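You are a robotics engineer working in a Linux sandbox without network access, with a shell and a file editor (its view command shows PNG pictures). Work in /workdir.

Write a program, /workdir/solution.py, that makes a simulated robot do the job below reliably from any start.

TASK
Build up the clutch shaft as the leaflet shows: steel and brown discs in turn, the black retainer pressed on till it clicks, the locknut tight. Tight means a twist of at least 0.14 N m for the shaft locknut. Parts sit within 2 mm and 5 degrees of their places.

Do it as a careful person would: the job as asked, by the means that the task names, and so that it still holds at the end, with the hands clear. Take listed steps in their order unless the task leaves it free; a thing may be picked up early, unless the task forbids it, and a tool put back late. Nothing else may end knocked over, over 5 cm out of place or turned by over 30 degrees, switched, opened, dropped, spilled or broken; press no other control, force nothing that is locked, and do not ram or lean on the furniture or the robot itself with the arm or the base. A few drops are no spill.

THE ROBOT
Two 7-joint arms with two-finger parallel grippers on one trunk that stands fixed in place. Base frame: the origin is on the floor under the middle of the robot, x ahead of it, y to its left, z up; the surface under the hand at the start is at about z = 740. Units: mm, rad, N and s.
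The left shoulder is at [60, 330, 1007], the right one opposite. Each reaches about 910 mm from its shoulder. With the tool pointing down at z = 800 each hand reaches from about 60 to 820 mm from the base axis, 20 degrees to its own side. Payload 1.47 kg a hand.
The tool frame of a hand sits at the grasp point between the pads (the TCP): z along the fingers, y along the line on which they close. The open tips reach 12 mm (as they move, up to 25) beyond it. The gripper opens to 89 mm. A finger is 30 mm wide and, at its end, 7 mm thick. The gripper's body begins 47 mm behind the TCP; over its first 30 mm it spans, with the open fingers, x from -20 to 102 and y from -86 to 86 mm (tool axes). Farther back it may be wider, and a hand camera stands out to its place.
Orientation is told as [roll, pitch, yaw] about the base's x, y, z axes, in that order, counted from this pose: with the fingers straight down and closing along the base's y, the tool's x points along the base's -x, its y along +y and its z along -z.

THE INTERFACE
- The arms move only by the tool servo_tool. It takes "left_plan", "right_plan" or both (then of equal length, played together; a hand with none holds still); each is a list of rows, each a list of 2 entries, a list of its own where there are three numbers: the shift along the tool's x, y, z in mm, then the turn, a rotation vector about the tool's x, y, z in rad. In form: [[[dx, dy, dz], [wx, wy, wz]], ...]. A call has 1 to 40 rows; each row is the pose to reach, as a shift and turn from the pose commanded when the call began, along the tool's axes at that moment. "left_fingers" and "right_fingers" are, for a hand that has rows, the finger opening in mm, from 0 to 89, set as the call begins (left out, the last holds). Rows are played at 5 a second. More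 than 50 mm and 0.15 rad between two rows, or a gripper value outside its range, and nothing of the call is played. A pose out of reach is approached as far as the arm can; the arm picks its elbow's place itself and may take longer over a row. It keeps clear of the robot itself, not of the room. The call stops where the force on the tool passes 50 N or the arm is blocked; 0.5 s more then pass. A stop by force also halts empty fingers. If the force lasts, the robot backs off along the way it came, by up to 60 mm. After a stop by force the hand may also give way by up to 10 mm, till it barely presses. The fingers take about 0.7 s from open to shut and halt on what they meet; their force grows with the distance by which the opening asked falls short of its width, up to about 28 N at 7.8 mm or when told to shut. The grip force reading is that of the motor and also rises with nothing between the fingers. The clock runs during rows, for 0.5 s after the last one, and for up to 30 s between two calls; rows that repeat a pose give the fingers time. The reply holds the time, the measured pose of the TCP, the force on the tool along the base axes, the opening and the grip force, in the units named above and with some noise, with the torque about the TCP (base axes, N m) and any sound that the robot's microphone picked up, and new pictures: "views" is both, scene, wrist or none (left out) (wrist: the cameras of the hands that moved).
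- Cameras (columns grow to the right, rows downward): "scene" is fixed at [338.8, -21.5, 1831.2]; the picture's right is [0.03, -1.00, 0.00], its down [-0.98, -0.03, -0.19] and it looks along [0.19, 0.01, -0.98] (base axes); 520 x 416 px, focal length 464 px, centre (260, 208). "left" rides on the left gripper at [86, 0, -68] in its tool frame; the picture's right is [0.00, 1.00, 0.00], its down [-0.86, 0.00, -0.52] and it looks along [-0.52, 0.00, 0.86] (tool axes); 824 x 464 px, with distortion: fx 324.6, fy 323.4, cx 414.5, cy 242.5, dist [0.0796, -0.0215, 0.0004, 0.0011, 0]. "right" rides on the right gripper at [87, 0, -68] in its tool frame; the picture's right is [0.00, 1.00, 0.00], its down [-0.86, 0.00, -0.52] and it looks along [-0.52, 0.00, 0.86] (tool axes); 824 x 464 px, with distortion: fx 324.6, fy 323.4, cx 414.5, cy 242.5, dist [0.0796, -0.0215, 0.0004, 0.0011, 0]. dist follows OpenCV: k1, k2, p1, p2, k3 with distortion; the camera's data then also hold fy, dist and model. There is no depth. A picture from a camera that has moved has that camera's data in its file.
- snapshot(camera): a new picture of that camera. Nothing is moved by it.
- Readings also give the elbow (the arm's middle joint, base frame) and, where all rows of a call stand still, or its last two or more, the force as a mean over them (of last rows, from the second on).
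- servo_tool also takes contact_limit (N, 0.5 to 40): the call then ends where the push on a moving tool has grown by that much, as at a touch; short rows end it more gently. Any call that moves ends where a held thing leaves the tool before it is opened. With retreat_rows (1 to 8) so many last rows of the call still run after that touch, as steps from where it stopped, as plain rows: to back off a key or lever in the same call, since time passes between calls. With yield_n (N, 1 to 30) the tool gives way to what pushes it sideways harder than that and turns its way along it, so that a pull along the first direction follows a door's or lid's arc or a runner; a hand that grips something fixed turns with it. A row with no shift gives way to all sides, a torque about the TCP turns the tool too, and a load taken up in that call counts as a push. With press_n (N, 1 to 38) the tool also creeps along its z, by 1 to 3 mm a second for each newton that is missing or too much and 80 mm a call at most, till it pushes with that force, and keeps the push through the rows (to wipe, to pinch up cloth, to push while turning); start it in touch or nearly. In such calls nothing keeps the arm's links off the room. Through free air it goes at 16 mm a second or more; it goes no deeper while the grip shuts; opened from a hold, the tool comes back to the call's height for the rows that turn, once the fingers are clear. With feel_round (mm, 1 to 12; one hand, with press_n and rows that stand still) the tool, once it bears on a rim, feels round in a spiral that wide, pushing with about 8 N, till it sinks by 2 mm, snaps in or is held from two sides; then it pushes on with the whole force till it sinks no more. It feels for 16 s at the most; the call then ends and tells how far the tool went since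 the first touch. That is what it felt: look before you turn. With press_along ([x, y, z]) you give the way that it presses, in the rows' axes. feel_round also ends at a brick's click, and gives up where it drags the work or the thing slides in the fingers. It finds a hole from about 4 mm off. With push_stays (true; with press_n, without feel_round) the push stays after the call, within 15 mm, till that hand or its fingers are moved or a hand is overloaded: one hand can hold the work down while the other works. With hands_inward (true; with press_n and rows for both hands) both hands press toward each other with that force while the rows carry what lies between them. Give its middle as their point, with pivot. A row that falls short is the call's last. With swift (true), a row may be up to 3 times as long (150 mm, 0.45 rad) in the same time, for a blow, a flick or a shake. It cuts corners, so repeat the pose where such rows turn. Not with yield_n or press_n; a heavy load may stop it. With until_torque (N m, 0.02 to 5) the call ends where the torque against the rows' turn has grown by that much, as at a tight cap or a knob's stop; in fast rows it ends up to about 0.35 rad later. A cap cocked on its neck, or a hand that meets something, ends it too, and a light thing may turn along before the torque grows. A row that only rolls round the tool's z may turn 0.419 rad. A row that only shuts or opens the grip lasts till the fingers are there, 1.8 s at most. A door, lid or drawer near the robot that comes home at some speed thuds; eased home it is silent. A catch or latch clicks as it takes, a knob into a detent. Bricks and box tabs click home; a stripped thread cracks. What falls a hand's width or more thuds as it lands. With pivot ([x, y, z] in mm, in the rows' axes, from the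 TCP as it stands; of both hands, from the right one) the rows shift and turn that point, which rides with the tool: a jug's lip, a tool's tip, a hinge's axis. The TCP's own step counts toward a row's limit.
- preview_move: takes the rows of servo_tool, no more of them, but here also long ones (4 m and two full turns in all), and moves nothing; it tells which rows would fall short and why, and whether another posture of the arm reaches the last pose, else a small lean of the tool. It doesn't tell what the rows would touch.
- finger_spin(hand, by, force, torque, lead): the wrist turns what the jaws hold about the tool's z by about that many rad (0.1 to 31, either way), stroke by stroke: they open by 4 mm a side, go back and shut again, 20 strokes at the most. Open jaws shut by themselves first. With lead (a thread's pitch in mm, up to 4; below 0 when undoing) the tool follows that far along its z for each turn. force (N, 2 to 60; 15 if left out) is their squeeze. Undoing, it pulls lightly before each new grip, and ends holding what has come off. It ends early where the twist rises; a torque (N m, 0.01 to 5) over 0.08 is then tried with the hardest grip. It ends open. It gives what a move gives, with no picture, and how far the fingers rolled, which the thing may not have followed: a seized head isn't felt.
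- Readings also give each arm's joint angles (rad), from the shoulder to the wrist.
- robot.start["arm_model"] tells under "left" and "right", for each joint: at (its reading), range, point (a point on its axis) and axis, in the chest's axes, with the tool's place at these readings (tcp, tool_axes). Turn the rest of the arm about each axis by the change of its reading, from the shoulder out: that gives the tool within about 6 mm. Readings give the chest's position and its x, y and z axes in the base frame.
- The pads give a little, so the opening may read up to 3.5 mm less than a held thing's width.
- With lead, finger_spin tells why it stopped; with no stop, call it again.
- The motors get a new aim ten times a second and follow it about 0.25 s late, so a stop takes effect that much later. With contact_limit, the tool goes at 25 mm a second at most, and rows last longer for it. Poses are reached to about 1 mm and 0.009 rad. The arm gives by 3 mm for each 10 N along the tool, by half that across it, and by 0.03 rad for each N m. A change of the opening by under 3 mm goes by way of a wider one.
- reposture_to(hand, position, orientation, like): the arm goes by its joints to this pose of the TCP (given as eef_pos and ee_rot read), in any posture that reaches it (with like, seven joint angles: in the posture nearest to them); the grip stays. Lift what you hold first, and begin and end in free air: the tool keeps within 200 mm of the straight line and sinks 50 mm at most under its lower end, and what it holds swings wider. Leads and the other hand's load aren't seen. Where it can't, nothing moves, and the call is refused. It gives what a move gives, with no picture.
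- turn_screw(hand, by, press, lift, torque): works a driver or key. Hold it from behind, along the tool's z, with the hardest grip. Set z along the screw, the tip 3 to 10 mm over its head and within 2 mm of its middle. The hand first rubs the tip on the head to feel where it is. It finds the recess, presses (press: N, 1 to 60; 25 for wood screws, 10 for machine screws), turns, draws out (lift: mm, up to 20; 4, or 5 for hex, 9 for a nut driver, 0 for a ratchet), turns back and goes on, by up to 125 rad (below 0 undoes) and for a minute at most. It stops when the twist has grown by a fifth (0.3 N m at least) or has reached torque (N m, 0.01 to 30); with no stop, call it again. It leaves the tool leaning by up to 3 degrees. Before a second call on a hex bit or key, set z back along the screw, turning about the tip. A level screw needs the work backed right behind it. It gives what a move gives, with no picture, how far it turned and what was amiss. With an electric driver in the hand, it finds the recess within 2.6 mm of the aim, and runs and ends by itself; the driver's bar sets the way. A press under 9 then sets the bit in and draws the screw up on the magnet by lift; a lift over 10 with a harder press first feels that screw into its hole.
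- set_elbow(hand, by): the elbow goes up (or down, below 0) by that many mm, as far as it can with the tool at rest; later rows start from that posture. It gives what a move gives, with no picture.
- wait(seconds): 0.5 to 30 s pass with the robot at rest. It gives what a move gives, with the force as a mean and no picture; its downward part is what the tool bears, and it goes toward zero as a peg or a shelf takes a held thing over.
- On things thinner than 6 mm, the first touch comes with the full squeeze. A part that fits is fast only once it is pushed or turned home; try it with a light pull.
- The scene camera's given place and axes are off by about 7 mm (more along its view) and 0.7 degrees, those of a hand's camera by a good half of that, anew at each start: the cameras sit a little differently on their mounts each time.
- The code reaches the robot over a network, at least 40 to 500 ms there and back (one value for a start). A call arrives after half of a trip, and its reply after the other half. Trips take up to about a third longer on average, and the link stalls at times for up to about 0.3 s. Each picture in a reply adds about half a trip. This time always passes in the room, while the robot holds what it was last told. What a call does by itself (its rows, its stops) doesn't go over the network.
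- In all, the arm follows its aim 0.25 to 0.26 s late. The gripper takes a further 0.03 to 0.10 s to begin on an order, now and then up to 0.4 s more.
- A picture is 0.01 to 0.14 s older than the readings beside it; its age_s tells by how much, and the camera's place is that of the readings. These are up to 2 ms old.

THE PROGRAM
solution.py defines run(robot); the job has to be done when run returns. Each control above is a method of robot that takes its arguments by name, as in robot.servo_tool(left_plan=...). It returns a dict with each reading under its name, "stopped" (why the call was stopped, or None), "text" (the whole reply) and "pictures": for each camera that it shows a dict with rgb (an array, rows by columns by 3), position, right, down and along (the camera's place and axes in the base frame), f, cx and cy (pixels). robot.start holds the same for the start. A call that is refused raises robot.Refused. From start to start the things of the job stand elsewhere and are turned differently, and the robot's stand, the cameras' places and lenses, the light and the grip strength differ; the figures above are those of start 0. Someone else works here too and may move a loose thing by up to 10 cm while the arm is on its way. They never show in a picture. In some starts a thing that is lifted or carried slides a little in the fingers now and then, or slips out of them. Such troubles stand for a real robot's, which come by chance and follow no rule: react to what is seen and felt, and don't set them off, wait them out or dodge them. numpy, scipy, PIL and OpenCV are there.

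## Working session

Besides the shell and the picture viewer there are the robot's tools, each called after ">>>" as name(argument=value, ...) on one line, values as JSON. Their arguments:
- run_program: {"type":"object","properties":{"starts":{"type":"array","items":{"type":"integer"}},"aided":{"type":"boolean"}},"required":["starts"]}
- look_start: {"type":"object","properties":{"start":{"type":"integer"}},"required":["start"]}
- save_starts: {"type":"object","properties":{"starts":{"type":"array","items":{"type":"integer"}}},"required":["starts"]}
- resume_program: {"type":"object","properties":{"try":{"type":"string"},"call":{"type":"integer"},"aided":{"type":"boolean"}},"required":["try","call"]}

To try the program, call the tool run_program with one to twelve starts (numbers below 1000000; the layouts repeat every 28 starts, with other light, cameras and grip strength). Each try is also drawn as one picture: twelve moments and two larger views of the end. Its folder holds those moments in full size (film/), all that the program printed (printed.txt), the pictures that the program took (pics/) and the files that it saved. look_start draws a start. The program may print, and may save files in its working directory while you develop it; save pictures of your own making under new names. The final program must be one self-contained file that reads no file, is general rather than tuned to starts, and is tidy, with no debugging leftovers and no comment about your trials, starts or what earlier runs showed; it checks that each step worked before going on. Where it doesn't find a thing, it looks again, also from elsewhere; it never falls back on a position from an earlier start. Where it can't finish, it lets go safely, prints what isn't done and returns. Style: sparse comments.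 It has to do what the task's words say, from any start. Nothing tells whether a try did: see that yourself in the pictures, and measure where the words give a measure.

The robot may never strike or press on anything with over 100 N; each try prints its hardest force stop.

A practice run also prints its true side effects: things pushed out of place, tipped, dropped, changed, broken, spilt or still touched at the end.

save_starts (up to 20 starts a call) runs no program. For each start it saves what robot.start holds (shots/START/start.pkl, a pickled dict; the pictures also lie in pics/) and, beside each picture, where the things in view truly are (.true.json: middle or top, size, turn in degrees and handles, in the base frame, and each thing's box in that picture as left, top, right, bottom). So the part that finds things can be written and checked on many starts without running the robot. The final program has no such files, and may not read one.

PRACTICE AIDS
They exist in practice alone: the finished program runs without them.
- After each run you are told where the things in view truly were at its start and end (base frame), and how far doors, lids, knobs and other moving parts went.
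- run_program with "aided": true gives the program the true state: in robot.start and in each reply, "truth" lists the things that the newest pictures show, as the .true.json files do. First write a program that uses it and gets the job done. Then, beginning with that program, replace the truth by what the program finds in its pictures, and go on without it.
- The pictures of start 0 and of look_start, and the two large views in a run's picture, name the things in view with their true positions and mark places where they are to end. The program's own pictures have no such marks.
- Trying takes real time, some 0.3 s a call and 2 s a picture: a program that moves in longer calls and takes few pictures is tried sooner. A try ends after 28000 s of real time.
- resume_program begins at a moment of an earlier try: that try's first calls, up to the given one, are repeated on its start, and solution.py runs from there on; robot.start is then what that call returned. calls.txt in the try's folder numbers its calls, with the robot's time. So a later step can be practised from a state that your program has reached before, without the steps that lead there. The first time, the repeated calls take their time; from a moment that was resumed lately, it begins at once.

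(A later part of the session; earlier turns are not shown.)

```bash
cd /workdir/dev; sed -n 288,548p p7_job.py
```

```text
            spin[..., 0, :2], spin[..., 1, :2] = across[..., ::-1] * [1, -1], across
            grasp = spin @ grasp
        return self.seats(step) @ grasp[..., None, :, :]

    def seat_strain(self, arm, step, grasp):
        poses = self.seat_poses(step, grasp)
        return np.maximum(arm.strain(poses), arm.strain(frame((SHAFT_Z + 12 - BOARD_Z - step.seat) * UP) @ poses))

    def plans(self, part, step):
        """Ways to pick a part up, the best first. Those that cannot fit it serve to lay it down elsewhere."""
        terrain, holds = self.terrain(part), HOLDS[part.shape]
        plans = [plan for arm in self.arms for plan in plan_grasps(
            arm, part, holds[0], terrain, lambda arm, grasp: self.seat_strain(arm, step, grasp).min(-1))]
        if not any(plan.cost < 3 for plan in plans):
            plans += [plan._replace(cost=plan.cost + 3) for arm, hold in product(self.arms, holds)
                      for plan in plan_grasps(arm, part, hold, terrain)]
        return sorted(plans, key=lambda plan: plan.cost)

    def fetch(self, step, chance):
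        """Picks up the part for a step; tells whether it is held so that it can be fitted."""
        shape = step.shape
        if not any(part.shape is shape for part in self.loose):
            self.search_everywhere(shape)
        if not any(part.shape is shape for part in self.loose):
            self.lost_at, self.unseen = self.basket[:3, 3], []
            raise Mishap(f"the {shape.name} was not found")
        options = [(part, self.plans(part, step)) for part in self.loose if part.shape is shape]
        part, plans = min(options, key=lambda option: (option[0].lowest < PEG_Z + 4, option[1][0].cost if option[1] else 100))
        seen, views = self.study(plans[0].arm if plans else self.nearest_arm(part.place), part, chance)
        if not seen:
            self.lost_at = None if part.doubtful and not self.round_shaft(part.place) else part.place
            raise Mishap(f"the {shape.name} is not where it was")
        plans = sorted(self.plans(seen, step), key=lambda plan: plan.cost + 0.5 * (plan.arm is not self.arm)
                       + chance * self.dice.random())
        tried = []
        for plan in plans * (self.misses < 3):
            pose = seen.pose @ plan.grasp
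            if len(tried) < 10 and all(arm is not plan.arm or np.linalg.norm(R - pose[:3, :3]) > 0.15 for arm, R in tried):
                tried.append((plan.arm, pose[:3, :3]))
                self.use(plan.arm)
                log("  plan", plan.arm.name, round(plan.cost, 2), plan.fitting, plan.opening, inverse(plan.grasp)[:3, 2:].T.ravel())  #D
                if self.travel(plan.arm, backed(pose, 45), plan.opening, then=[pose]):
                    self.misses += 1
                    self.grasp(seen, plan, views)
                    self.misses = 0
                    return plan.fitting
        self.misses = 0
        if self.round_shaft(seen.place):
            self.loose.remove(seen)
            self.lost_at = seen.place
            if shape in DISCS:
                self.unhook(seen)
        else:
            self.drag(seen)
        raise Mishap(f"the {shape.name} could not be gripped where it lay")

    def drag(self, part):
        """Slides a part to where there is more room or reach, with a corner of the shut fingers pressed on its middle."""
        terrain, bearing = self.terrain(part), self.nearest_arm(part.place).bearing(part.place)
        for _, move in sorted(drags(part, terrain, self.arms), key=lambda drag: drag[0] + 0.3 * self.dice.random())[:12]:
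            choices = [[shifted(T, 25 * UP), T, shifted(T, move)] for T in drag_poses(part, move, terrain, bearing)]
            if self.upright(choices):
                break
        else:
            return
        arm, (_, start, _) = self.reach_any(choices, 2)
        log("  drag", move, arm.name, arm.split(start))  #D
        arm.move(shifted(start, 6 * UP), step=10)
        arm.move(shifted(start, -(2 * (part.place[2] - part.lowest) + 3) * UP), step=1.5, contact_limit=2.5)
        arm.move(shifted(arm.aim, move), step=4, press_n=3, press_along=(-arm.aim[2, :3]).tolist())
        arm.resync()
        arm.move(shifted(arm.aim, 40 * UP), step=10)
        self.loose[self.loose.index(part)] = Sighting(part.shape, shifted(part.pose, 0.85 * move), [])

    def grasp(self, part, plan, views):
        arm, shape, blockers = plan.arm, part.shape, self.assembly()
        view = arm.look()
        pose = settled(Sighting(shape, snap(shape, shape.edges, part.pose, views + [view], (1.2, 0.8, 0.5), blockers),
                                views + [view], blockers), views + [view], blockers).pose
        match = Sighting(shape, pose, [view], blockers).match
        compare(shape, pose, "before", match)  #D
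        hazy = match < 0.22 * shape.crispness
        if hazy and self.misses == 1:
            raise Mishap(f"the {shape.name} seems to have moved")
        goal = (part.pose if hazy else pose) @ plan.grasp
        arm.move(backed(goal, 22), step=20)
        # The tips advance as they shut. Beside a thin part that lies flat, they feel for the ground first.
        advance, thin = tip_reach(plan.hold.width) - tip_reach(plan.opening), shape.height < 4 and plan.room < 1.5
        if not arm.move(backed(goal, -(advance + 2.5) * thin), step=3, contact_limit=4):
            if apply(inverse(goal), arm.aim[:3, 3])[2] < -2.5:
                arm.move(backed(goal, 45), step=10)
                raise Mishap(f"the fingers met something on their way to the {shape.name}")
            arm.move(backed(arm.aim, advance + (-0.3 if thin else 0.6)))
        elif shape in DISCS and not thin:
            arm.nudge(goal, (1.2, 1.2, 0.35))
        arm.grip(plan.hold.width - 13)
        offset = apply(inverse(arm.measured()), goal[:3, 3]) * [1, 0, 1]
        load = Load(plan, part, shifted(inverse(plan.grasp), offset))
        if not load.held:
            arm.grip(max(plan.opening, arm.opening + 5))
            arm.move(backed(goal, 45), step=10)
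            raise Mishap(f"the {shape.name} was not gripped as meant")
        self.loose.remove(part)
        self.load = load
        clear = (shifted(arm.aim, (SHAFT_Z + 8 - part.lowest) * UP) if self.round_shaft(part.place)
                 else shifted(backed(arm.aim, 30), 20 * UP))
        arm.move(shifted(arm.aim, 12 * UP), clear, step=8)
        self.check_load()

    def see_load(self):
        """Finds how the part really sits in the fingers. Returns the picture."""
        load, view = self.load, self.load.arm.look()
        shape, axes, guess = load.shape, view.tool[:3, :3], view.tool @ load.pose
        fits = [Sighting(shape, snap(shape, shape.edges, guess, [view], (1.5, 1, 0.6, 0.4), prior=(
            guess, axes, [1.5, 0.8, 0.12, 0.02, 0.03, 0.03])), [view])]
        dump("hand", shape.name, load.pose, self.basket, self.hub, load.arm)  #D
        poses = [frame(guess[:3, 3], turn(pitch * axes[:, 1]) @ guess[:3, :3]) for pitch in np.arange(-0.75, 0.8, 0.15)]
        shifts = grid(np.arange(-9, 9.1, 1.0), np.arange(-9, 9.1, 1.5)).reshape(-1, 3)[:, [0, 2, 1]] @ axes.T
        found, expected = support(shape, shape.rough, np.array(poses), [view], shape.grain, shifts)
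        scores = (found - 0.2 * expected) / np.sqrt(expected + 30)
        for k in np.argsort(-scores.max(1))[:3]:
            start = shifted(poses[k], shifts[scores[k].argmax()])
            fits.append(polish(shape, start, [view], prior=(start, axes, [3, 0.8, 2, 0.02, 0.15, 0.1])))
        best = max(fits, key=lambda fit: merit(fit) * (1.2 if fit is fits[0] else 1))
        compare(shape, best.pose, f"in hand {fits.index(best)} {np.array([f.match for f in fits])} moved {(inverse(view.tool) @ best.pose - load.pose)[:3, 2:].T.ravel()}", best.match)  #D
        if best.match > 0.2 * shape.crispness:
            # One picture tells the distance poorly, so a small change along the line of sight is not believed.
            pose = inverse(view.tool) @ best.pose
            ray, sunk = pose[:3, 3] - apply(inverse(view.tool), view.eye), pose[2, 3] - load.pose[2, 3]
            load.pose = shifted(pose, -ray * sunk / ray[2] * (abs(sunk) < 4))
        return view

    def set_down(self):
        """Lays the held part on a free spot, as near to upright as the hand can."""
        load, arm, terrain = self.load, self.load.arm, self.terrain()
        self.see_load()
        lean = set_down_lean(load.shape, load.pose)[0]
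        lowest = apply(tool_pose([0, 0, 0], 0, lean), np.r_[hand_points(load.width)[0], load.points])[:, 2].min()
        spots = terrain.free_spots(self.basket[:3, 3], load.shape.radius)
        reach = [np.minimum(other.slack(np.array([tool_pose(spot + 40 * UP) for spot in spots])),
                            other.slack(tool_pose([*self.basket[:2, 3], SHAFT_Z + 40]))) for other in self.arms]
        costs = np.maximum(0, 45 - np.max(reach, axis=0)) / 15 + np.linalg.norm((spots - self.basket[:3, 3])[:, :2], axis=1) / 200
        poses = []
        for spot, yaw in product(spots, np.arange(0, 2 * PI, PI / 8)):
            R = tool_pose(spot, yaw, lean)[:3, :3]
            poses.append(frame(spot - R @ load.pose[:3, 3] * [1, 1, 0] - lowest * UP, R))
        poses = np.array(poses)
        costs = np.repeat(costs, 16) + arm.strain(poses) + 0.2 * (1 - poses[:, :3, 0] @ arm.aim[:3, 0])
        costs += 0.2 * np.maximum(0, 20 - terrain.above(poses, hand_points(load.width + 14)[1]))
        for k in np.argsort(costs)[:60:5]:
            if self.travel(arm, shifted(poses[k], 30 * UP), then=[poses[k]]):
                arm.move(shifted(poses[k], 10 * UP), step=10)
                arm.move(shifted(poses[k], -5 * UP), step=1.5, contact_limit=3)
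                self.check_load()
                self.loose.append(Sighting(load.shape, arm.measured() @ load.pose, []))
                self.load = None
                arm.grip(load.width + 14)
                arm.move(shifted(backed(arm.aim, 40), 15 * UP), step=10)
                return
        raise Trouble(f"there is no place to lay the {load.shape.name} down")

    # ------------------------------------------------------------ fitting

    def see_basket(self, view, step):
        """The basket has play in its cleats, and the hub turns on the shaft."""
        blockers = [(self.load.shape.rings, view.tool @ self.load.pose)] + self.assembly()[3:]
        self.basket = snap(BASKET, BASKET.edges, self.basket, [view], (1.5, 1, 0.6, 0.4), blockers,
                           (self.basket, np.eye(3), [0.7, 0.7, 0.01, 1e-4, 1e-4, 0.01]))
        compare(BASKET, self.basket, "hover", Sighting(BASKET, self.basket, [view], blockers).match)  #D
        if step.shape in DISCS:
            self.see_hub(view, blockers)

    def see_hub(self, view, blockers=()):
        blockers = [*blockers, (BASKET.rings, self.basket)]
        hub = frame([*self.basket[:2, 3], HUB_Z - HUB.height / 2], self.hub[:3, :3])
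        fits = [Sighting(HUB, snap(HUB, HUB.edges, start, [view], (0.8, 0.6, 0.4), blockers,
                                   (start, np.eye(3), [0.5, 0.5, 0.01, 1e-4, 1e-4, 0.2])), [view], blockers)
                for start in (hub, best_turn(HUB, hub, [view], blockers))]
        best = fits[1] if fits[1].match > fits[0].match + 0.05 else fits[0]
        self.hub = best.pose if best.match > 0.3 else hub
        compare(HUB, self.hub, "hover", best.match)  #D

    def target(self, step, chance=0.0):
        """Poses of the tool that put the held part on its seat, the best first."""
        arm, grasp = self.load.arm, inverse(self.load.pose)
        poses = self.seat_poses(step, grasp)
        costs = self.seat_strain(arm, step, grasp) + 0.3 * (1 - poses[:, :3, 0] @ arm.aim[:3, 0])
        costs += chance * self.dice.random(len(costs))
        return [poses[k] for k in np.argsort(costs) if costs[k] < 50]

    def hover(self, step, chance):
        """Brings the held part over the shaft. Returns the tool's pose for its seat."""
        load, arm, lift = self.load, self.load.arm, (SHAFT_Z + 12 - BOARD_Z - step.seat) * UP
        if not any(self.travel(arm, shifted(pose, lift)) for pose in self.target(step, chance)):
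            return None
        self.see_basket(self.see_load(), step)
        if abs(set_down_lean(load.shape, load.pose)[0]) > HOLDS[load.shape][0].lean + 0.12 or load.pose[2, 2] > -0.85:
            return None
        return next((pose for pose in self.target(step) if self.travel(arm, shifted(pose, lift - 8 * UP))), None)

    def lowest(self, load, pose):
        """The pose, raised as far as the basket and the shaft ask."""
        tips = apply(pose, hand_points(load.width)[0])[:, 2].min()
        floor = {SPRING: RIM_Z - 14, HUB: RIM_Z + 1.5, **dict.fromkeys(DISCS, RIM_Z + 0.8)}.get(load.shape, 0)
        return shifted(pose, max(0, LOWEST_TCP - pose[2, 3], floor - tips) * UP)

    def insert(self, step, seat):
        """Lowers the held part down the shaft; tells whether it got far enough to be let go."""
        load, arm = self.load, self.load.arm
        if step.shape in DISCS:
            return self.insert_disc(step, seat)
        arm.move(self.lowest(load, shifted(seat, -1.5 * UP)), step=2, contact_limit=4)
        self.check_load()
        log("   foot", round(load.foot, 1))  #D
        if load.foot > BOARD_Z + step.entered:
            arm.move(rest=3, press_n=6, feel_round=3, press_along=(-arm.aim[2, :3]).tolist())
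            arm.resync()
            self.check_load()
            log("   foot", round(load.foot, 1))  #D
        return load.foot < BOARD_Z + step.entered

    def insert_disc(self, step, seat):
        """The fingers cannot follow a disc into the basket, so it is lined up closely before it is let go."""
        arm, low = self.load.arm, self.lowest(self.load, seat)
        above = max(0, HUB_Z + 0.5 - BOARD_Z - step.seat - (low - seat)[2, 3])
        arm.move(shifted(low, above * UP), step=2.5, contact_limit=3)
        self.check_load()
        if arm.aim[2, 3] > low[2, 3] + above + 2:
            return False
        if arm.reading["stopped"]:
            arm.move(shifted(arm.aim, 0.8 * UP))
        for attempt in range(4):
            disc, shift, angle = self.misfit(arm.look())
            log("   misfit", shift[:2], round(np.degrees(angle), 1))  #D
            if np.linalg.norm(shift) < 0.35 + 0.08 * attempt and abs(angle) < (0.05 if step.shape is BROWN else 0.012):
                break
            arm.nudge(frame(disc + shift, about_z(angle)) @ frame(-disc) @ arm.measured())
            self.check_load()
        arm.move(frame([*arm.aim[:2, 3], max(LOWEST_TCP + 1, seat[2, 3] - 1)], arm.aim[:3, :3]), step=1.2, contact_limit=3)
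        log("   foot", round(self.load.foot, 1), "w", arm.opening, "tips", round(apply(arm.measured(), hand_points(arm.opening)[0])[:, 2].min(), 1))  #D
        return True

    def misfit(self, view):
        """Where a picture shows the held disc, and the shift and turn that would set it true over the hub."""
        shape, guess = self.load.shape, view.tool @ self.load.pose
        dump("close", shape.name, self.load.pose, self.basket, self.hub, self.load.arm)  #D
        disc = snap(shape, shape.edges, guess, [view], (0.7, 0.5, 0.4), [(BASKET.rings[3:], self.basket)],
                    (guess, view.tool[:3, :3], [1, 1, 0.05, 0.01, 0.01, 0.01]))
        basket = snap(BASKET, BASKET_RIM, self.basket, [view], (1, 0.6, 0.4), [(shape.rings, disc), (HUB.rings, self.hub)],
                      (self.basket, np.eye(3), [1, 1, 0.01, 1e-4, 1e-4, 1e-3]))
        hub = frame([*basket[:2, 3], self.hub[2, 3]], self.hub[:3, :3])
        hub = snap(HUB, HUB.edges, hub, [view], (0.8, 0.6, 0.4), [(shape.rings, disc), (BASKET.rings, basket)],
                   (hub, np.eye(3), [0.5, 0.5, 0.01, 1e-4, 1e-4, 1e-3]))
        log("   basket", (basket - disc)[:2, 3], "hub", (hub - disc)[:2, 3], "was", (self.basket - guess)[:2, 3])  #D
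        middle = (basket[:3, 3] + hub[:3, 3]) / 2
        angle = wrap(heading(self.hub if shape is BROWN else basket) - heading(disc), 2 * PI / shape.order)
        return disc[:3, 3], (middle - disc[:3, 3]) * [1, 1, 0], angle

    def let_go(self):
        load, arm = self.load, self.load.arm
        self.load = None
```

```bash
cd /workdir/dev; cat p1_motion.py
```

```text
"""Builds up the clutch shaft. Units: mm, rad, N. Poses are 4 x 4 matrices in the base frame."""
from collections import namedtuple
from contextlib import suppress
from functools import cache, cached_property
from itertools import combinations, product

import cv2
import numpy as np
from scipy.optimize import least_squares, linear_sum_assignment
from scipy.spatial.transform import Rotation

PI = np.pi
UP = np.array([0.0, 0.0, 1.0])
TOOL_DOWN = np.diag([-1.0, 1.0, -1.0])
SIDE = {"left": 1, "right": -1}
LEVELS = TABLE_Z, BOARD_Z, PEG_Z = 740.0, 752.0, 761.0
WRIST = 247.0


class Trouble(Exception):
    """A step that cannot be finished."""


class Mishap(Exception):
    """An attempt that went wrong and can be made again."""


# ---------------------------------------------------------------- geometry

def unit(v):
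    v = np.asarray(v, float)
    return v / np.maximum(np.linalg.norm(v, axis=-1, keepdims=True), 1e-9)


def turn(vector):
    return cv2.Rodrigues(np.array(vector, float))[0]


def turn_vector(R):
    return Rotation.from_matrix(R).as_rotvec()


def about_z(angle):
    return turn([0, 0, angle])


def frame(p=(0, 0, 0), R=np.eye(3)):
    T = np.eye(4)
    T[:3, :3], T[:3, 3] = R, p
    return T


def inverse(T):
    return frame(-T[:3, :3].T @ T[:3, 3], T[:3, :3].T)


def apply(T, points):
    return np.asarray(points, float) @ T[:3, :3].T + T[:3, 3]


def shifted(T, by):
    return frame(T[:3, 3] + by, T[:3, :3])


def distance(A, B):
    return np.linalg.norm(A[:3, 3] - B[:3, 3])


def angle_between(a, b):
    return np.arccos(np.clip(unit(a) @ unit(b), -1, 1))


def swing(a, b):
    """The shortest turn vector that takes direction a to b."""
    axis = np.cross(a, b)
    return (unit(axis) if np.linalg.norm(axis) > 1e-8 else np.array([1.0, 0, 0])) * angle_between(a, b)


def wrap(angle, period=2 * PI):
    return (angle + period / 2) % period - period / 2


def heading(T):
    flat = turn(-swing(UP, T[:3, 2])) @ T[:3, :3]
    return np.arctan2(flat[1, 0], flat[0, 0])


def tool_pose(p, yaw=0.0, lean=0.0):
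    """Fingers down, turned by yaw, the tips leaning away from the hand camera."""
    return frame(p, about_z(yaw) @ turn([0, -lean, 0]) @ TOOL_DOWN)


def tip_reach(opening):
    """How far the finger tips stand beyond the TCP."""
    return np.sqrt(55.0 ** 2 - ((opening - 18.6) / 2) ** 2) - 29.8


# ---------------------------------------------------------------- arms

class Arm:
    def __init__(self, robot, name):
        self.robot, self.name, self.side = robot, name, SIDE[name]
        self.reading = robot.start
        self.shoulder = np.array(robot.start["chest position"]) + robot.start["arm_model"][name]["point"][0]
        self.mount_error, self.camera_offset, self.pictures, self.grey = np.zeros(6), np.zeros(3), 0, 0.0
        self.heard = ""
        self.resync()

    def read(self, key):
        return self.reading[f"{self.name}_{key}"]

    @property
    def opening(self):
        return self.read("grip_width")

    @property
    def twist(self):
        return abs(self.read("joint angles")[2])

    @property
    def force(self):
        return np.array(self.reading.get(f"{self.name}_mean force", self.read("contact_force")))

    def measured(self):
        return frame(self.read("eef_pos"), Rotation.from_euler("xyz", self.read("ee_rot")).as_matrix() @ TOOL_DOWN)

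    def resync(self):
        self.aim, self.samples = self.measured(), 1

    def call(self, control, **arguments):
        try:
            self.reading = getattr(self.robot, control)(**arguments)
        except self.robot.Refused as refusal:
            raise Mishap(f"a move was refused ({refusal})") from None
        self.heard += str(self.reading.get("heard", ""))
        return self.reading

    def bearing(self, p):
        return np.arctan2(*(np.asarray(p)[:2] - self.shoulder[:2])[::-1])

    def split(self, T, near=PI):
        """Lean, yaw and roll of a tool pose. The roll runs from one end of the last joint (0) to the other (2 pi)."""
        lean = swing(-UP, T[:3, 2])
        flat = turn(-lean) @ T[:3, :3] @ TOOL_DOWN
        bearing = self.bearing(T[:3, 3] - WRIST * T[:3, 2])
        roll = near + wrap(self.side * (np.arctan2(flat[1, 0], flat[0, 0]) - bearing) - near)
        return lean, bearing + self.side * roll, roll

    def path(self, stops, step=45.0, angle=0.13):
        poses, A, roll = [], self.aim, self.read("joint angles")[6] + PI
        lean_a, yaw_a, roll = self.split(A, roll)
        for B in stops:
            small = np.linalg.norm(turn_vector(A[:3, :3].T @ B[:3, :3])) < 0.2 and distance(A, B) < 100
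            lean_b, yaw_b, roll = self.split(B, roll if small else PI)
            swept = np.hypot(np.linalg.norm(lean_b - lean_a), yaw_b - yaw_a)
            count = int(max(1, np.ceil(distance(A, B) / step), np.ceil(swept / angle)))
            for s in np.arange(1, count + 1) / count:
                R = turn(lean_a + s * (lean_b - lean_a)) @ about_z(yaw_a + s * (yaw_b - yaw_a)) @ TOOL_DOWN
                poses.append(frame(A[:3, 3] + s * (B[:3, 3] - A[:3, 3]), R))
            A, lean_a, yaw_a = B, lean_b, yaw_b
        return poses

    def rows(self, poses):
        rows, last = [], np.zeros(3)
        for T in poses:
            step = inverse(self.aim) @ T
            w = turn_vector(step[:3, :3])
            last = min((w, w - 2 * PI * unit(w)), key=lambda v: np.linalg.norm(v - last))
            rows.append([step[:3, 3].tolist(), last.tolist()])
        return rows

    def slack(self, poses):
        """How much farther the arm could stretch, by the lengths of its links."""
        z = poses[..., :3, 2]
        wrist = poses[..., :3, 3] - WRIST * z - self.shoulder
        along = (wrist * z).sum(-1)
        return 645 - np.hypot(along, np.linalg.norm(wrist - along[..., None] * z, axis=-1) - 76)

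    def strain(self, poses):
        """0 for a comfortable pose, more towards the ends of the reach and of the last joint, 100 beyond them."""
        x, z, slack = poses[..., :3, 0], poses[..., :3, 2], self.slack(poses)
        flat = x - (z - UP) * (x[..., 2] / np.minimum(z[..., 2] - 1, -0.01))[..., None]
        wrist = poses[..., :3, 3] - WRIST * z - self.shoulder
        roll = self.side * (np.arctan2(-flat[..., 1], -flat[..., 0]) - np.arctan2(wrist[..., 1], wrist[..., 0]))
        margin = abs(wrap(roll))
        return (np.maximum(0, 25 - slack) / 20 + 1.5 * np.maximum(0, 1.1 - margin) + 0.1 * (wrap(roll) < 0)
                + np.maximum(0, 260 - np.hypot(wrist[..., 0], wrist[..., 1])) / 50 + 100 * ((slack < 3) | (margin < 0.3)))

    def can_follow(self, stops):
        poses = self.path(stops, step=400, angle=0.7)
        try:
            reply = self.robot.preview_move(**{f"{self.name}_plan": self.rows(poses)})
        except self.robot.Refused:
            return False
        return "fall short" not in reply["text"]

    def move(self, *stops, step=45.0, rest=0, fingers=None, **options):
        """Goes through the stops on straight lines; tells whether it got to the last."""
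        poses = self.path(stops or [self.aim], step=step)
        poses += poses[-1:] * rest
        if fingers is not None:
            options[f"{self.name}_fingers"] = float(np.clip(fingers, 0, 89))
        while poses:
            count = min(len(poses), 40)
            if np.linalg.norm(self.rows(poses[:count])[-1][1]) > 2.8:
                count = min(count, 20)
            batch, poses = poses[:count], poses[count:]
            self.call("servo_tool", **{f"{self.name}_plan": self.rows(batch)}, **options)
            if not self.track([self.aim] + batch):
                return False
        return True

    def track(self, poses):
        """Keeps the estimate of the commanded pose, which single readings give only roughly."""
        now, goal = self.measured(), poses[-1]
        if self.reading["stopped"]:
            line = np.concatenate([np.linspace(a[:3, 3], b[:3, 3], 40) for a, b in zip(poses, poses[1:])])
            gaps = np.linalg.norm(line - now[:3, 3], axis=1)
            if gaps.min() < 2.5 and np.allclose(poses[0][:3, :3], goal[:3, :3], atol=0.02):
                self.aim = frame(line[gaps.argmin()], goal[:3, :3])
            else:
                self.resync()
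            return False
        error = turn_vector(now[:3, :3] @ goal[:3, :3].T)
        free = np.linalg.norm(self.force) < 3.5
        if free and (distance(now, goal) > 4 or np.linalg.norm(error) > 0.04):
            self.resync()
            return False
        self.aim = goal
        if free:
            self.samples = min(self.samples + 1, 7)
            self.aim = frame(goal[:3, 3] + (now[:3, 3] - goal[:3, 3]) / self.samples,
                             turn(error / self.samples) @ goal[:3, :3])
        return True

    def nudge(self, goal, within=(0.3, 0.3, 2)):
        """A fine move. The joints stick and then jump, so it can take several tries."""
        R = goal[:3, :3] @ self.measured()[:3, :3].T @ self.aim[:3, :3]
        for attempt in range(6):
            error = (goal - self.measured())[:3, 3]
            if np.linalg.norm(error / within) < 1 and (attempt or np.allclose(R, self.aim[:3, :3], atol=0.008)):
                return
            self.move(frame(self.aim[:3, 3] + 0.7 * error, R), rest=1)

    def reposture(self, T):
        """Goes to a pose by the joints, ending with the elbow straight above the line of the arm."""
        joints = self.read("joint angles")
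        like = [-self.side * self.bearing(T[:3, 3] - WRIST * T[:3, 2]), 0, 0, joints[3], 0, joints[5], self.split(T)[2] - PI]
        try:
            self.call("reposture_to", hand=self.name, position=T[:3, 3].tolist(), like=[float(q) for q in like],
                      orientation=Rotation.from_matrix(T[:3, :3] @ TOOL_DOWN).as_euler("xyz").tolist())
        except Mishap:
            return False
        self.resync()
        return True

    def grip(self, opening):
        self.move(rest=3, fingers=opening)

    def look(self):
        """A picture, placed so that it agrees with the arm's own readings."""
        picture = self.robot.snapshot(camera=self.name)["pictures"][self.name]
        self.pictures += 1
        gap = np.subtract(self.read("eef_pos"), View(picture, 0, self.mount_error).tool[:3, 3])
        self.camera_offset += (gap - self.camera_offset) / min(self.pictures, 4)
        return View(picture, self.opening, self.mount_error, self.camera_offset, self.grey)
```

```bash
cd /workdir/dev; cat p3_shapes.py p4_fit.py; cat dbg.py; cat off.py
```

```text
# ---------------------------------------------------------------- the parts

def circle(radius, count=48):
    angles = np.linspace(0, 2 * PI, count, endpoint=False)
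    return radius * np.c_[np.cos(angles), np.sin(angles)]


def repeated(corners, count):
    return np.concatenate([np.array(corners) @ about_z(2 * PI * k / count)[:2, :2].T for k in range(count)])


def toothed(root, tip, count, foot, top=None):
    """The outline of a round with teeth; foot and top are a tooth's half widths."""
    top = top or foot
    start = np.arcsin(foot / root)
    arc = np.linspace(start, 2 * PI / count - start, max(2, 36 // count))
    x = np.sqrt(tip ** 2 - top ** 2)
    return repeated([(x, -top), (x, top)] + list(root * np.c_[np.cos(arc), np.sin(arc)]), count)


def rim(outline, z, face=1, side=1, spacing=1.6):
    """Points on an edge between a level face (1 up, -1 down) and a wall (1 outer, -1 inner, 0 none)."""
    corners = circle(outline) if np.isscalar(outline) else np.asarray(outline, float)
    steps = np.roll(corners, -1, 0) - corners
    ends = np.cumsum(np.linalg.norm(steps, axis=1))
    count = int(np.clip(ends[-1] / spacing, 14, 200))
    along = (np.arange(count) + 0.5) * ends[-1] / count
    k = np.searchsorted(ends, along)
    tangent = unit(steps[k])
    place = corners[k] + steps[k] - tangent * (ends[k] - along)[:, None]
    return np.c_[place, np.full(count, z), tangent, np.zeros(count), np.tile([face, side, ends[-1] / count], (count, 1))]


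def slab(outline, low, high, side=1):
    return [rim(outline, low, -1, side), rim(outline, high, 1, side)]


def ridges(corners, low, high):
    """Points on edges that run along the axis."""
    count = int((high - low) / 3)
    return np.array([(x, y, low + (k + 0.5) * (high - low) / count, 0, 0, 1, 0, 0, (high - low) / count)
                     for (x, y), k in product(corners, range(count))])


def hidden(points, eye, rings):
    """Whether solid rings (inner, outer, low, high) stand between the points and the eye."""
    ray = eye - points
    x, y, z = points[..., 0], points[..., 1], points[..., 2]
    a = ray[..., 0] ** 2 + ray[..., 1] ** 2 + 1e-6
    b, c = x * ray[..., 0] + y * ray[..., 1], x * x + y * y
    rise = np.where(abs(ray[..., 2]) < 1e-3, 1e-3, ray[..., 2])
    hit = np.zeros(a.shape, bool)
    for inner, outer, low, high in rings:
        s, t = np.clip((low + 0.3 - z) / rise, 0, 1), np.clip((high - 0.3 - z) / rise, 0, 1)
        s, t = np.minimum(s, t), np.maximum(s, t)
        first, nearest, last = (c + k * (2 * b + a * k) for k in (s, np.clip(-b / a, s, t), t))
        hit |= (t > s) & (nearest < (outer - 0.3) ** 2) & (np.maximum(first, last) > (inner + 0.3) * inner)
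    return hit


class Shape:
    """What a part looks like. Its frame sits half way up its axis."""

    def __init__(self, name, rings, edges, rough=None, radius=None, order=0, reversible=False, tint="grey",
                 face=None, grain=0.8):
        self.name, self.order, self.reversible, self.tint, self.grain = name, order, reversible, tint, grain
        self.crispness = 1.0 if grain < 1 else 0.7
        self.height = max(ring[3] for ring in rings)
        self.radius = radius or max(ring[1] for ring in rings)
        middle = self.height / 2
        self.rings = np.array(rings, float) - [0, 0, middle, middle]
        self.edges = np.concatenate(edges) - np.eye(9)[2] * middle
        self.rough = np.concatenate(rough or edges)[::2] * np.r_[np.ones(8), 2] - np.eye(9)[2] * middle
        self.hull = np.concatenate([np.c_[circle(r, 24), np.full(24, z)] for _, r, *ends in self.rings for z in ends])
        bands = [(face or (inner + outer) / 2, z, 0, way) for inner, outer, *ends in self.rings for z, way in zip(ends, (-1, 1))]
        bands += [(outer, (low + high) / 2, 1, 0) for _, outer, low, high in self.rings if tint == "grey" and high - low > 6]
        self.skin, self.normals = (np.concatenate([np.c_[circle(band[k], 16), np.full(16, band[k + 1])] for band in bands])
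                                   for k in (0, 2))

    def depth(self, R):
        """How far the part reaches below its middle when it is turned by R."""
        return -(self.hull @ R[2]).min()


def plain(name, hole, outer, height, marks=(), **options):
    edges = slab(outer, 0, height) + slab(hole, 0, height, -1) + [e for r in marks for e in slab(r, 0, height, 0)]
    return Shape(name, [(hole, outer, 0, height)], edges, reversible=True, **options)


def lugged(name, height, tint):
    bore = slab(21.55, 0, height, -1)
    return Shape(name, [(21.5, 27.5, 0, height)], slab(toothed(27.8, 35.05, 4, 6.9), 0, height) + bore,
                 slab(27.5, 0, height) + bore, radius=34, order=4, reversible=True, tint=tint)


HEXAGON = circle(12.4, 6)
PISTON = Shape("piston", [(9.4, 27.6, 0, 10.7), (9.4, 11.2, 10.7, 21.6)],
               slab(27.6, 0, 10.7) + [rim(11.3, 21.6)] + slab(9.4, 0, 21.6, -1))
SPRING = Shape("spring", [(12.6, 15, 0, 14)], slab(14.9, 0.6, 13.4) + slab(12.7, 0.6, 13.4, -1),
               reversible=True, tint="green")
RETAINER = plain("retainer", 9.3, 14.8, 8, tint="black")
SPLINES, HUB_BORES = toothed(17.9, 20.3, 6, 2.3), [rim(6.6, 29, 1, -1), rim(16, 0, -1, -1)]
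HUB = Shape("hub", [(16, 18, 0, 22), (6.6, 18, 22, 29)],
            slab(SPLINES, 0, 29) + HUB_BORES + [rim(SPLINES, 22, 0, 0), ridges(repeated(SPLINES[:2], 6), 0, 29)],
            slab(18.2, 0, 29) + HUB_BORES, radius=20.5, order=6)
STEEL = lugged("steel disc", 3, "grey")
BACKING = lugged("backing disc", 8, "black")
BROWN = Shape("brown disc", [(21.5, 27.5, 0, 3)], slab(27.5, 0, 3) + slab(toothed(18.8, 21.9, 6, 5.0, 5.6), 0, 3, -1),
              slab(27.5, 0, 3) + slab(20, 0, 3, -1), order=6, reversible=True, tint="brown")
WASHER = plain("washer", 6.4, 13.9, 3, tint="brass")
PINION = Shape("pinion", [(6.2, 23.5, 0, 16)],
               [rim(toothed(21.5, 25.7, 22, 2.4, 0.8) @ about_z(-0.1)[:2, :2], 16)] + slab(6.2, 0, 16, -1),
               slab(23.8, 0, 16) + slab(6.2, 0, 16, -1), radius=25.6, order=22, reversible=True, grain=2.2)
BEARING = plain("bearing", 6.3, 15.8, 10, marks=(8.6, 13.3), tint="blue", face=11)
NUT = Shape("locknut", [(5.5, 14, 0, 4.2), (5.5, 11, 4.2, 14)],
            slab(14, 0, 4.2) + [rim(HEXAGON, 14)] + slab(5.7, 0, 14, -1),
            slab(14, 0, 4.2) + [rim(11.4, 14)] + slab(5.7, 0, 14, -1), order=6)

CORNERS, LEAFLET_SIZE = repeated([(1, -1)], 4), (210, 164)
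SQUARE = 55 * CORNERS
RIM = np.concatenate([rim(34, 69), rim(29, 69, 1, -1)])
BASKET = Shape("basket", [(0, 55, 0, 12), (0, 49, 12, 26), (29, 34, 26, 69), (0, 8, 26, 64), (0, 5.5, 64, 100),
                          (0, 4.7, 100, 118)],
               [rim(SQUARE, 12), RIM[abs(RIM[:, :2]).min(1) > 9], rim(4.3, 118)]
               + [rim(circle(4.3) + corner, 12, 1, 0) for corner in SQUARE * 47 / 55], radius=70, order=4)
BASKET_RIM = BASKET.edges[BASKET.edges[:, 2] == 69 - BASKET.height / 2]
BOARD = Shape("board", [(0, 0, 0, 0)], [rim(CORNERS * (150, 370), 0)], radius=400, order=2)
LEAFLET = Shape("leaflet", [(0, 0, 0, 0)], [rim(CORNERS * LEAFLET_SIZE, 0)], radius=260, order=2)

STACK = [PISTON, SPRING, RETAINER, HUB, STEEL, BROWN, STEEL, BROWN, STEEL, BROWN, BACKING, WASHER, PINION, BEARING, NUT]
PEGGED = (STEEL, BROWN, BACKING, WASHER)


# ---------------------------------------------------------------- fitting shapes to pictures

CAMERA_SWAY = 0.35


def outline(shape, edges, poses, view, blockers=()):
    """The edges of a shape in several poses as a view sees them: points, pixels, normals and visible lengths."""
    R, p = poses[:, :3, :3], poses[:, None, :3, 3]
    eye = (view.eye - p) @ R
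    points, tangents = (np.broadcast_to(edges[:, k:k + 3], (len(poses), len(edges), 3)) for k in (0, 3))
    face, side, length = edges[:, 6:].T
    ray = eye - points
    wall_shows = (ray[..., 0] * edges[:, 4] - ray[..., 1] * edges[:, 3]) * side > 0
    weight = np.maximum(np.clip(4 * face * unit(ray)[..., 2] - 0.4, 0, 1), wall_shows * (side > 0))
    weight = np.maximum(weight, wall_shows * np.clip(4 * abs(unit(ray)[..., 2]) - 0.4, 0, 1))
    weight = np.maximum(weight, (face == 0) * np.clip(3.5 - 5 * abs(unit(ray)[..., 2]), 0, 1)) * length
    away, towards = np.hypot(eye[..., 0], eye[..., 1]), np.arctan2(eye[..., 1], eye[..., 0])
    for _, radius, low, high in shape.rings:
        count = int((high - low) / 3)
        if count > 1 and radius < 40:
            z = np.tile(low + (np.arange(count) + 0.5) * (high - low) / count, 2)
            angle = towards + np.arccos(radius / np.maximum(away, radius)) * np.repeat([-1, 1], count)
            flank = np.stack([radius * np.cos(angle), radius * np.sin(angle), z + 0 * angle], -1)
            points, tangents = np.concatenate([points, flank], 1), np.concatenate([tangents, 0 * flank + UP], 1)
            weight = np.concatenate([weight, (away > radius) * np.full(2 * count, (high - low) / count)], 1)
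    weight = weight * ~hidden(points, eye, shape.rings)
    points, tangents = points @ R.swapaxes(1, 2) + p, tangents @ R.swapaxes(1, 2)
    for rings, T in blockers:
        weight = weight * ~hidden(apply(inverse(T), points), apply(inverse(T), view.eye), rings)
    pixels = view.project(points)
    step = (view.project(points + 0.2 * tangents) - pixels) / 0.2
    weight = weight * np.linalg.norm(step, axis=-1) * view.sample(view.clear, pixels)
    return points, pixels, unit(step)[..., ::-1] * [1, -1], weight


def support(shape, edges, poses, views, blur=0, shifts=np.zeros((1, 3)), blockers=()):
    """Edge length (px) that the pictures confirm, and the length that should show, for each pose and shift."""
    found, expected = np.zeros((len(poses), len(shifts))), np.zeros((len(poses), 1))
    centre = poses[:, :3, 3].mean(0)
    for view in views:
        _, pixels, normal, weight = outline(shape, edges, poses, view, blockers)
        owner, k = np.nonzero(weight)
        if not len(k):
            continue
        moves = (view.project(centre + shifts) - view.project(centre)).astype(np.float32)
        field = view.edges(blur * view.scale(centre), pixels[owner, k, None].astype(np.float32) + moves)
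        nx, ny = normal[owner, k].T
        doubled = (np.c_[nx * nx - ny * ny, 2 * nx * ny] * weight[owner, k, None]).astype(np.float32)
        agreement = field[..., 0] * doubled[:, :1] + field[..., 1] * doubled[:, 1:]
        owners, firsts = np.unique(owner, return_index=True)
        found[owners] += np.add.reduceat(agreement, firsts)
        expected[:, 0] += weight.sum(1)
    return found, expected


def nearest_edges(view, pixels, normal, span, blur=0):
    """How far along its normal each pixel is from an edge, and how sure that edge is."""
    offsets = np.linspace(-1.6 * span, 1.6 * span, 25)
    field = view.slopes(max(blur, span / 3.5), pixels[:, None] + offsets[:, None] * normal[:, None])
    strength = np.linalg.norm(np.einsum("nkcd,nd->nkc", field.reshape(*field.shape[:2], 2, 2), normal), axis=2)
    aligned = (strength / (np.linalg.norm(field, axis=2) + 1e-6)) ** 4
    peak = (strength[:, 1:-1] >= strength[:, :-2]) & (strength[:, 1:-1] > strength[:, 2:])
    merit = peak * (np.sqrt(strength) * aligned * np.exp(-0.5 * (offsets / span) ** 2))[:, 1:-1]
    n, k = np.arange(len(merit)), merit.argmax(1) + 1
    a, b, c = strength[n, k - 1], strength[n, k], strength[n, k + 1]
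    gap = offsets[k] + (offsets[1] - offsets[0]) * np.clip((a - c) / (2 * (a - 2 * b + c) - 1e-9), -0.5, 0.5)
    return gap, (merit.max(1) > 0) * aligned[n, k] * b / (b + 0.02)


def snap(shape, edges, T, views, reaches, blockers=(), prior=None):
    """Moves a pose till its edges lie on those in the pictures. prior: a pose, axes, and the spread along them."""
    size = 6 + 2 * len(views)
    sway = np.zeros((len(views), 2))
    for reach in reaches:
        rows = []
        for n, view in enumerate(views):
            points, pixels, normal, weight = (v[0] for v in outline(shape, edges, T[None], view, blockers))
            points, pixels, normal, weight = (v[weight > 0] for v in (points, pixels, normal, weight))
            if len(weight) < 4:
                continue
            scale = view.scale(T[:3, 3])
            span = max(1.2, reach * scale)
            gap, sure = nearest_edges(view, pixels + sway[n] * scale, normal, span,
                                      shape.grain * scale * (edges is shape.rough and shape.grain > 1))
            slope = np.stack([((view.project(points + 0.1 * e) - pixels) * normal).sum(1) / 0.1 for e in np.eye(3)], 1)
            row = np.zeros((len(gap), size))
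            row[:, :6], row[:, 6 + 2 * n:8 + 2 * n] = np.c_[slope, np.cross(points - T[:3, 3], slope)], normal * scale
            rows.append(np.c_[row, gap, np.full(len(gap), 0.45 * span), sure * weight / 8])
        if not rows:
            break
        rows = np.concatenate(rows)
        J, (gap, slack, weight) = rows[:, :size], rows[:, size:].T
        firm = CAMERA_SWAY ** -2 if len(views) > 1 else 1e4
        stiffness = np.diag([0.01] * 3 + [3.0] * 3 + [firm] * (size - 6))
        pull = np.r_[np.zeros(6), -firm * sway.ravel()]
        if shape.radius < 40 and (not shape.order or edges is shape.rough):
            stiffness[3:6, 3:6] += 1e6 * np.outer(T[:3, 2], T[:3, 2])
        if prior is not None:
            guess, axes, spread = prior
            axes = np.kron(np.eye(2), axes)
            firmness = axes @ np.diag(np.array(spread, float) ** -2) @ axes.T
            stiffness[:6, :6] += firmness
            pull[:6] = firmness @ np.r_[guess[:3, 3] - T[:3, 3], turn_vector(guess[:3, :3] @ T[:3, :3].T)]
        step = np.zeros(size)
        for _ in range(4):
            w = weight / (1 + ((gap - J @ step) / slack) ** 2) / slack ** 2
            step = np.linalg.solve(J.T @ (J * w[:, None]) + stiffness, J.T @ (w * gap) + pull)
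        T = frame(T[:3, 3] + step[:3], turn(step[3:6]) @ T[:3, :3])
        sway += step[6:].reshape(-1, 2)
    return T


def best_turn(shape, T, views, blockers=()):
    angles = np.linspace(0, 2 * PI / shape.order, max(8, 120 // shape.order), endpoint=False)
    poses = np.array([T @ frame(R=about_z(angle)) for angle in angles])
    shifts = np.array(list(product((0, -1.2, 1.2), repeat=3))) if shape.grain > 1 else np.zeros((1, 3))
    found, _ = support(shape, shape.edges, poses, views, 0.35, shifts, blockers)
    k, n = np.unravel_index(found.argmax(), found.shape)
    return shifted(poses[k], shifts[n])


class Sighting:
    """A shape at a pose, with how well the pictures bear that out."""

    def __init__(self, shape, T, views, blockers=()):
        self.shape, self.pose, self.place = shape, T, T[:3, 3]
        self.tilt, self.lowest = angle_between(T[:3, 2], UP), T[2, 3] - shape.depth(T[:3, :3])
        found, expected = np.zeros(3), np.zeros(3)
        sways = np.array(list(product((0, -0.5, 0.5), repeat=2)))
        for view in views:
            _, pixels, normal, weight = (v[0] for v in outline(shape, shape.edges, T[None], view, blockers))
            angle = 2 * np.arctan2(normal[:, 1], normal[:, 0])
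            field = view.edges(0, pixels + view.scale(self.place) * sways[:, None])
            agreement = weight * (field[..., 0] * np.cos(angle) + field[..., 1] * np.sin(angle))
            main = np.angle(weight @ np.exp(1j * angle))
            sector = np.round((angle - main) * 3 / (2 * PI)).astype(int) % 3
            found += np.bincount(sector, agreement[agreement.sum(1).argmax()], 3)
            expected += np.bincount(sector, weight, 3)
        self.length = expected.sum()
        self.match = (found.sum() / (self.length + 30) + (found / (expected + 10)).min()) / 2
        self.doubtful = bool(views) and self.match < 0.42 * shape.crispness


def polish(shape, T, views, blockers=(), prior=None):
    T = snap(shape, shape.rough, T, views, (2.5, 1.8, 1.2), blockers, prior)
    if shape.reversible and T[2, 2] < 0:
        T = T @ frame(R=turn([PI, 0, 0]))
    if shape.order:
        T = best_turn(shape, T, views, blockers)
    return Sighting(shape, snap(shape, shape.edges, T, views, (1.2, 0.8, 0.5, 0.4), blockers, prior), views, blockers)


import pickle as _pk, time as _tm, traceback as _tb
_LOG=open('log.txt','w')
def log(*a): _LOG.write(" ".join(map(str,a))+"\n"); _LOG.flush()
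class _Spy:
    def __init__(s,r):
        s.__dict__.update(r=r,shots=[],last=r.start,tag='',n=0)
    def __getattr__(s,k):
        f=getattr(s.r,k)
        if k in('start','Refused'): return f
        def g(**a):
            s.__dict__['n']+=1
            try: r=f(**a)
            except s.r.Refused as e:
                log('      REFUSED',k,e); raise
            if 'time_s' in r: s.__dict__['last']=r
            L=s.last
            if k=='preview_move':
                if 'short' in r['text']: log(f'      #{s.n} preview',r['text'][:170].replace('\n',' '))
            elif k!='snapshot':
                h=a.get('hand') or ('left' if 'left_plan' in a else 'right')
                extra=' | '.join(l for l in r['text'].split('\n') if not l.startswith(('left','right','chest','time'))).split('; the commanded')[0].replace('the force on the tool changed by as much as was asked','touch')
                log(f"      #{s.n} {L['time_s']:.0f}s",h[0],k[:5],L[h+'_eef_pos'],L[h+'_ee_rot'],'F',L[h+'_contact_force'],'w',L[h+'_grip_width'],L[h+'_grasp_force'],'q',np.array(L[h+'_joint angles'])[[0,1,2,4,6]],extra)
            for c,p in r.get('pictures',{}).items():
                q=dict(p); q['rgb']=cv2.imencode('.png',p['rgb'])[1]
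                s.shots.append(dict(cam=c,pic=q,n=s.n,tag=s.tag,truth=r.get('truth'),read={x:y for x,y in L.items() if x not in('pictures','truth','text')}))
                log(f'      #{s.n} pic {len(s.shots)-1} {c}')
            return r
        return g
    def save(s): _pk.dump(s.shots,open('shots.pkl','wb'))


np.set_printoptions(precision=2,suppress=True,linewidth=200)
_S=[]
def spy(r):
    _S.append(_Spy(r)); return _S[0]
_KEY={'piston':'piston','spring':'return spring','retainer':'retainer','hub':'hub','steel disc':'steel disc','brown disc':'brown','backing disc':'backing','washer':'washer','pinion':'pinion','bearing':'bearing','locknut':'locknut','basket':'basket'}
def compare(shape,T,tag,match):
    out=f"  {tag} {shape.name} {T[:3,3]} tilt {np.degrees(angle_between(T[:3,2],UP)):.0f} yaw {np.degrees(heading(T)):.0f} m {match:.2f}"
    for shot in _S[0].shots[::-1][:18]:
        c=[t for t in shot['truth'] or [] if _KEY[shape.name] in t['name'] and 'size' in t]
        if c:
            t=min(c,key=lambda t:np.linalg.norm(t['centre']-T[:3,3]))
            if np.linalg.norm(t['centre']-T[:3,3])<40 or len(c)==1 and 'disc' not in shape.name:
                out+=f" | err {T[:3,3]-t['centre']} true tilt {t.get('tilt')}"+(f" dyaw {np.degrees(wrap(heading(T)-np.radians(t['yaw']),2*PI/shape.order)):.1f}" if shape.order else ''); break
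    log(out)
_D=[]
def dump(tag,name,pose,basket,hub,arm):
    _D.append(dict(tag=tag,name=name,pose=pose.copy(),basket=basket.copy(),hub=hub,i=len(_S[0].shots)-1,mount=arm.mount_error,offset=arm.camera_offset.copy(),grey=arm.grey))
    _pk.dump(_D,open('dump.pkl','wb'))
_ARM=('mount_error','camera_offset','pictures','grey','aim','samples')
def keep(job):
    log('KEEP',len(job.todo),'call',_S[0].n)
    _pk.dump(dict(todo=len(job.todo),basket=job.basket,hub=job.hub,leaflet=job.leaflet,ground=cv2.imencode('.png',((job.ground.heights-700)*50).astype(np.uint16))[1],arm=job.arm.name,
      loose=[(p.shape.name,p.pose,p.length) for p in job.loose],arms=[{k:getattr(a,k) for k in _ARM} for a in job.arms]),open(f'state{len(job.todo)}.pkl','wb'))
RESUME=None
def resume(job,robot):
    if not RESUME: return False
    s=_pk.load(open(RESUME,'rb')); job.todo=job.todo[-s['todo']:]; job.basket,job.hub,job.leaflet=s['basket'],s['hub'],s.get('leaflet')
    job.ground=Terrain(cv2.imdecode(s['ground'],-1).astype(np.float32)/50+700)
    for name,pose,length in s['loose']:
        p=Sighting([x for x in STACK if x.name==name][0],pose,[]); p.length=length; job.loose.append(p)
    for a,d in zip(job.arms,s['arms']):
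        a.__dict__.update(d)
        if distance(a.aim,a.measured())>3: a.resync()
        if a.name==s['arm']: job.arm=a
    return True
import sys,glob,pickle,os,re,time
src=''.join(open(f).read() for f in sorted(glob.glob('/workdir/dev/p[0-9]_*.py')))
open('/tmp/lib.py','w').write(src)
exec(compile(src,'/tmp/lib.py','exec'))
np.set_printoptions(precision=2,suppress=True,linewidth=170)
def log(*a): print(*a)
KEY={'piston':'piston','spring':'return spring','retainer':'retainer','hub':'hub','steel disc':'steel disc','brown disc':'brown','backing disc':'backing','washer':'washer','pinion':'pinion','bearing':'bearing','locknut':'locknut','basket':'basket'}
def compare(shape,T,tag,match): print(f"  {tag} {shape.name} {T[:3,3]} tilt {np.degrees(angle_between(T[:3,2],UP)):.0f} m {match:.2f}")
class Fake:
    class Refused(Exception): pass
def load(run,n=None):
    d=f'/workdir/runs/{run}'; r=Fake(); r.start=pickle.load(open(f"/workdir/shots/{int(run.split('start')[1])%28}/start.pkl",'rb'))
    job=Job(r); n=n or min(int(re.findall(r'state(\d+)',f)[0]) for f in glob.glob(d+'/state*.pkl'))
    s=pickle.load(open(f'{d}/state{n}.pkl','rb')); job.todo=job.todo[-s['todo']:]; job.basket,job.hub,job.leaflet=s['basket'],s['hub'],s.get('leaflet')
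    job.ground=Terrain(cv2.imdecode(s['ground'],-1).astype(np.float32)/50+700)
    for name,pose,length in s['loose']:
        p=Sighting([x for x in STACK if x.name==name][0],pose,[]); p.length=length; job.loose.append(p)
    for a,x in zip(job.arms,s['arms']): a.__dict__.update(x)
    job.S=pickle.load(open(d+'/shots.pkl','rb')); off=dict(left=0,right=0); cnt=dict(left=0,right=0)
    for x in job.S:
        h=x['cam']; p=dict(x['pic'],rgb=np.zeros((2,2,3))); e=np.array(x['read'][h+'_eef_pos'])-View(p,0,np.zeros(6)).tool[:3,3]; cnt[h]=min(cnt[h]+1,4); off[h]=off[h]+(e-off[h])/cnt[h]; x['off']=off[h]
    def view(i):
        x=job.S[i]; a=job.arms[x['cam']=='right']
        return View(dict(x['pic'],rgb=cv2.imdecode(x['pic']['rgb'],1)),x['read'][a.name+'_grip_width'],a.mount_error,x['off'],a.grey)
    job.view=view
    job.truth=lambda i,shape: [t for t in job.S[i]['truth'] or [] if KEY[shape.name] in t['name'] and 'size' in t]
    return job
def show(job,items,out='/workdir/dev/m.png',size=300,cols=4):
    ims=[]
    for i,shape,T in items:
        v=job.view(i); c=v.project(T[:3,3]); r=max(20,int(2.2*shape.radius*v.scale(T[:3,3]))); k=size/(2*r)
        M=np.array([[k,0,-k*(c[0]-r)],[0,k,-k*(c[1]-r)]]); im=cv2.warpAffine(v.rgb,M,(size,size),flags=cv2.INTER_CUBIC)[...,::-1].copy()
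        _,px,_,w=outline(shape,shape.edges,T[None],v)
        for p in px[0][w[0]>0]: cv2.circle(im,tuple(int(u) for u in M@np.r_[p,1]),1,(0,0,255),-1)
        cv2.putText(im,str(i),(4,16),0,0.5,(0,255,255),1); ims.append(im)
    ims+=[0*ims[0]]*(-len(ims)%cols)
    cv2.imwrite(out,np.vstack([np.hstack(ims[k:k+cols]) for k in range(0,len(ims),cols)]))
```

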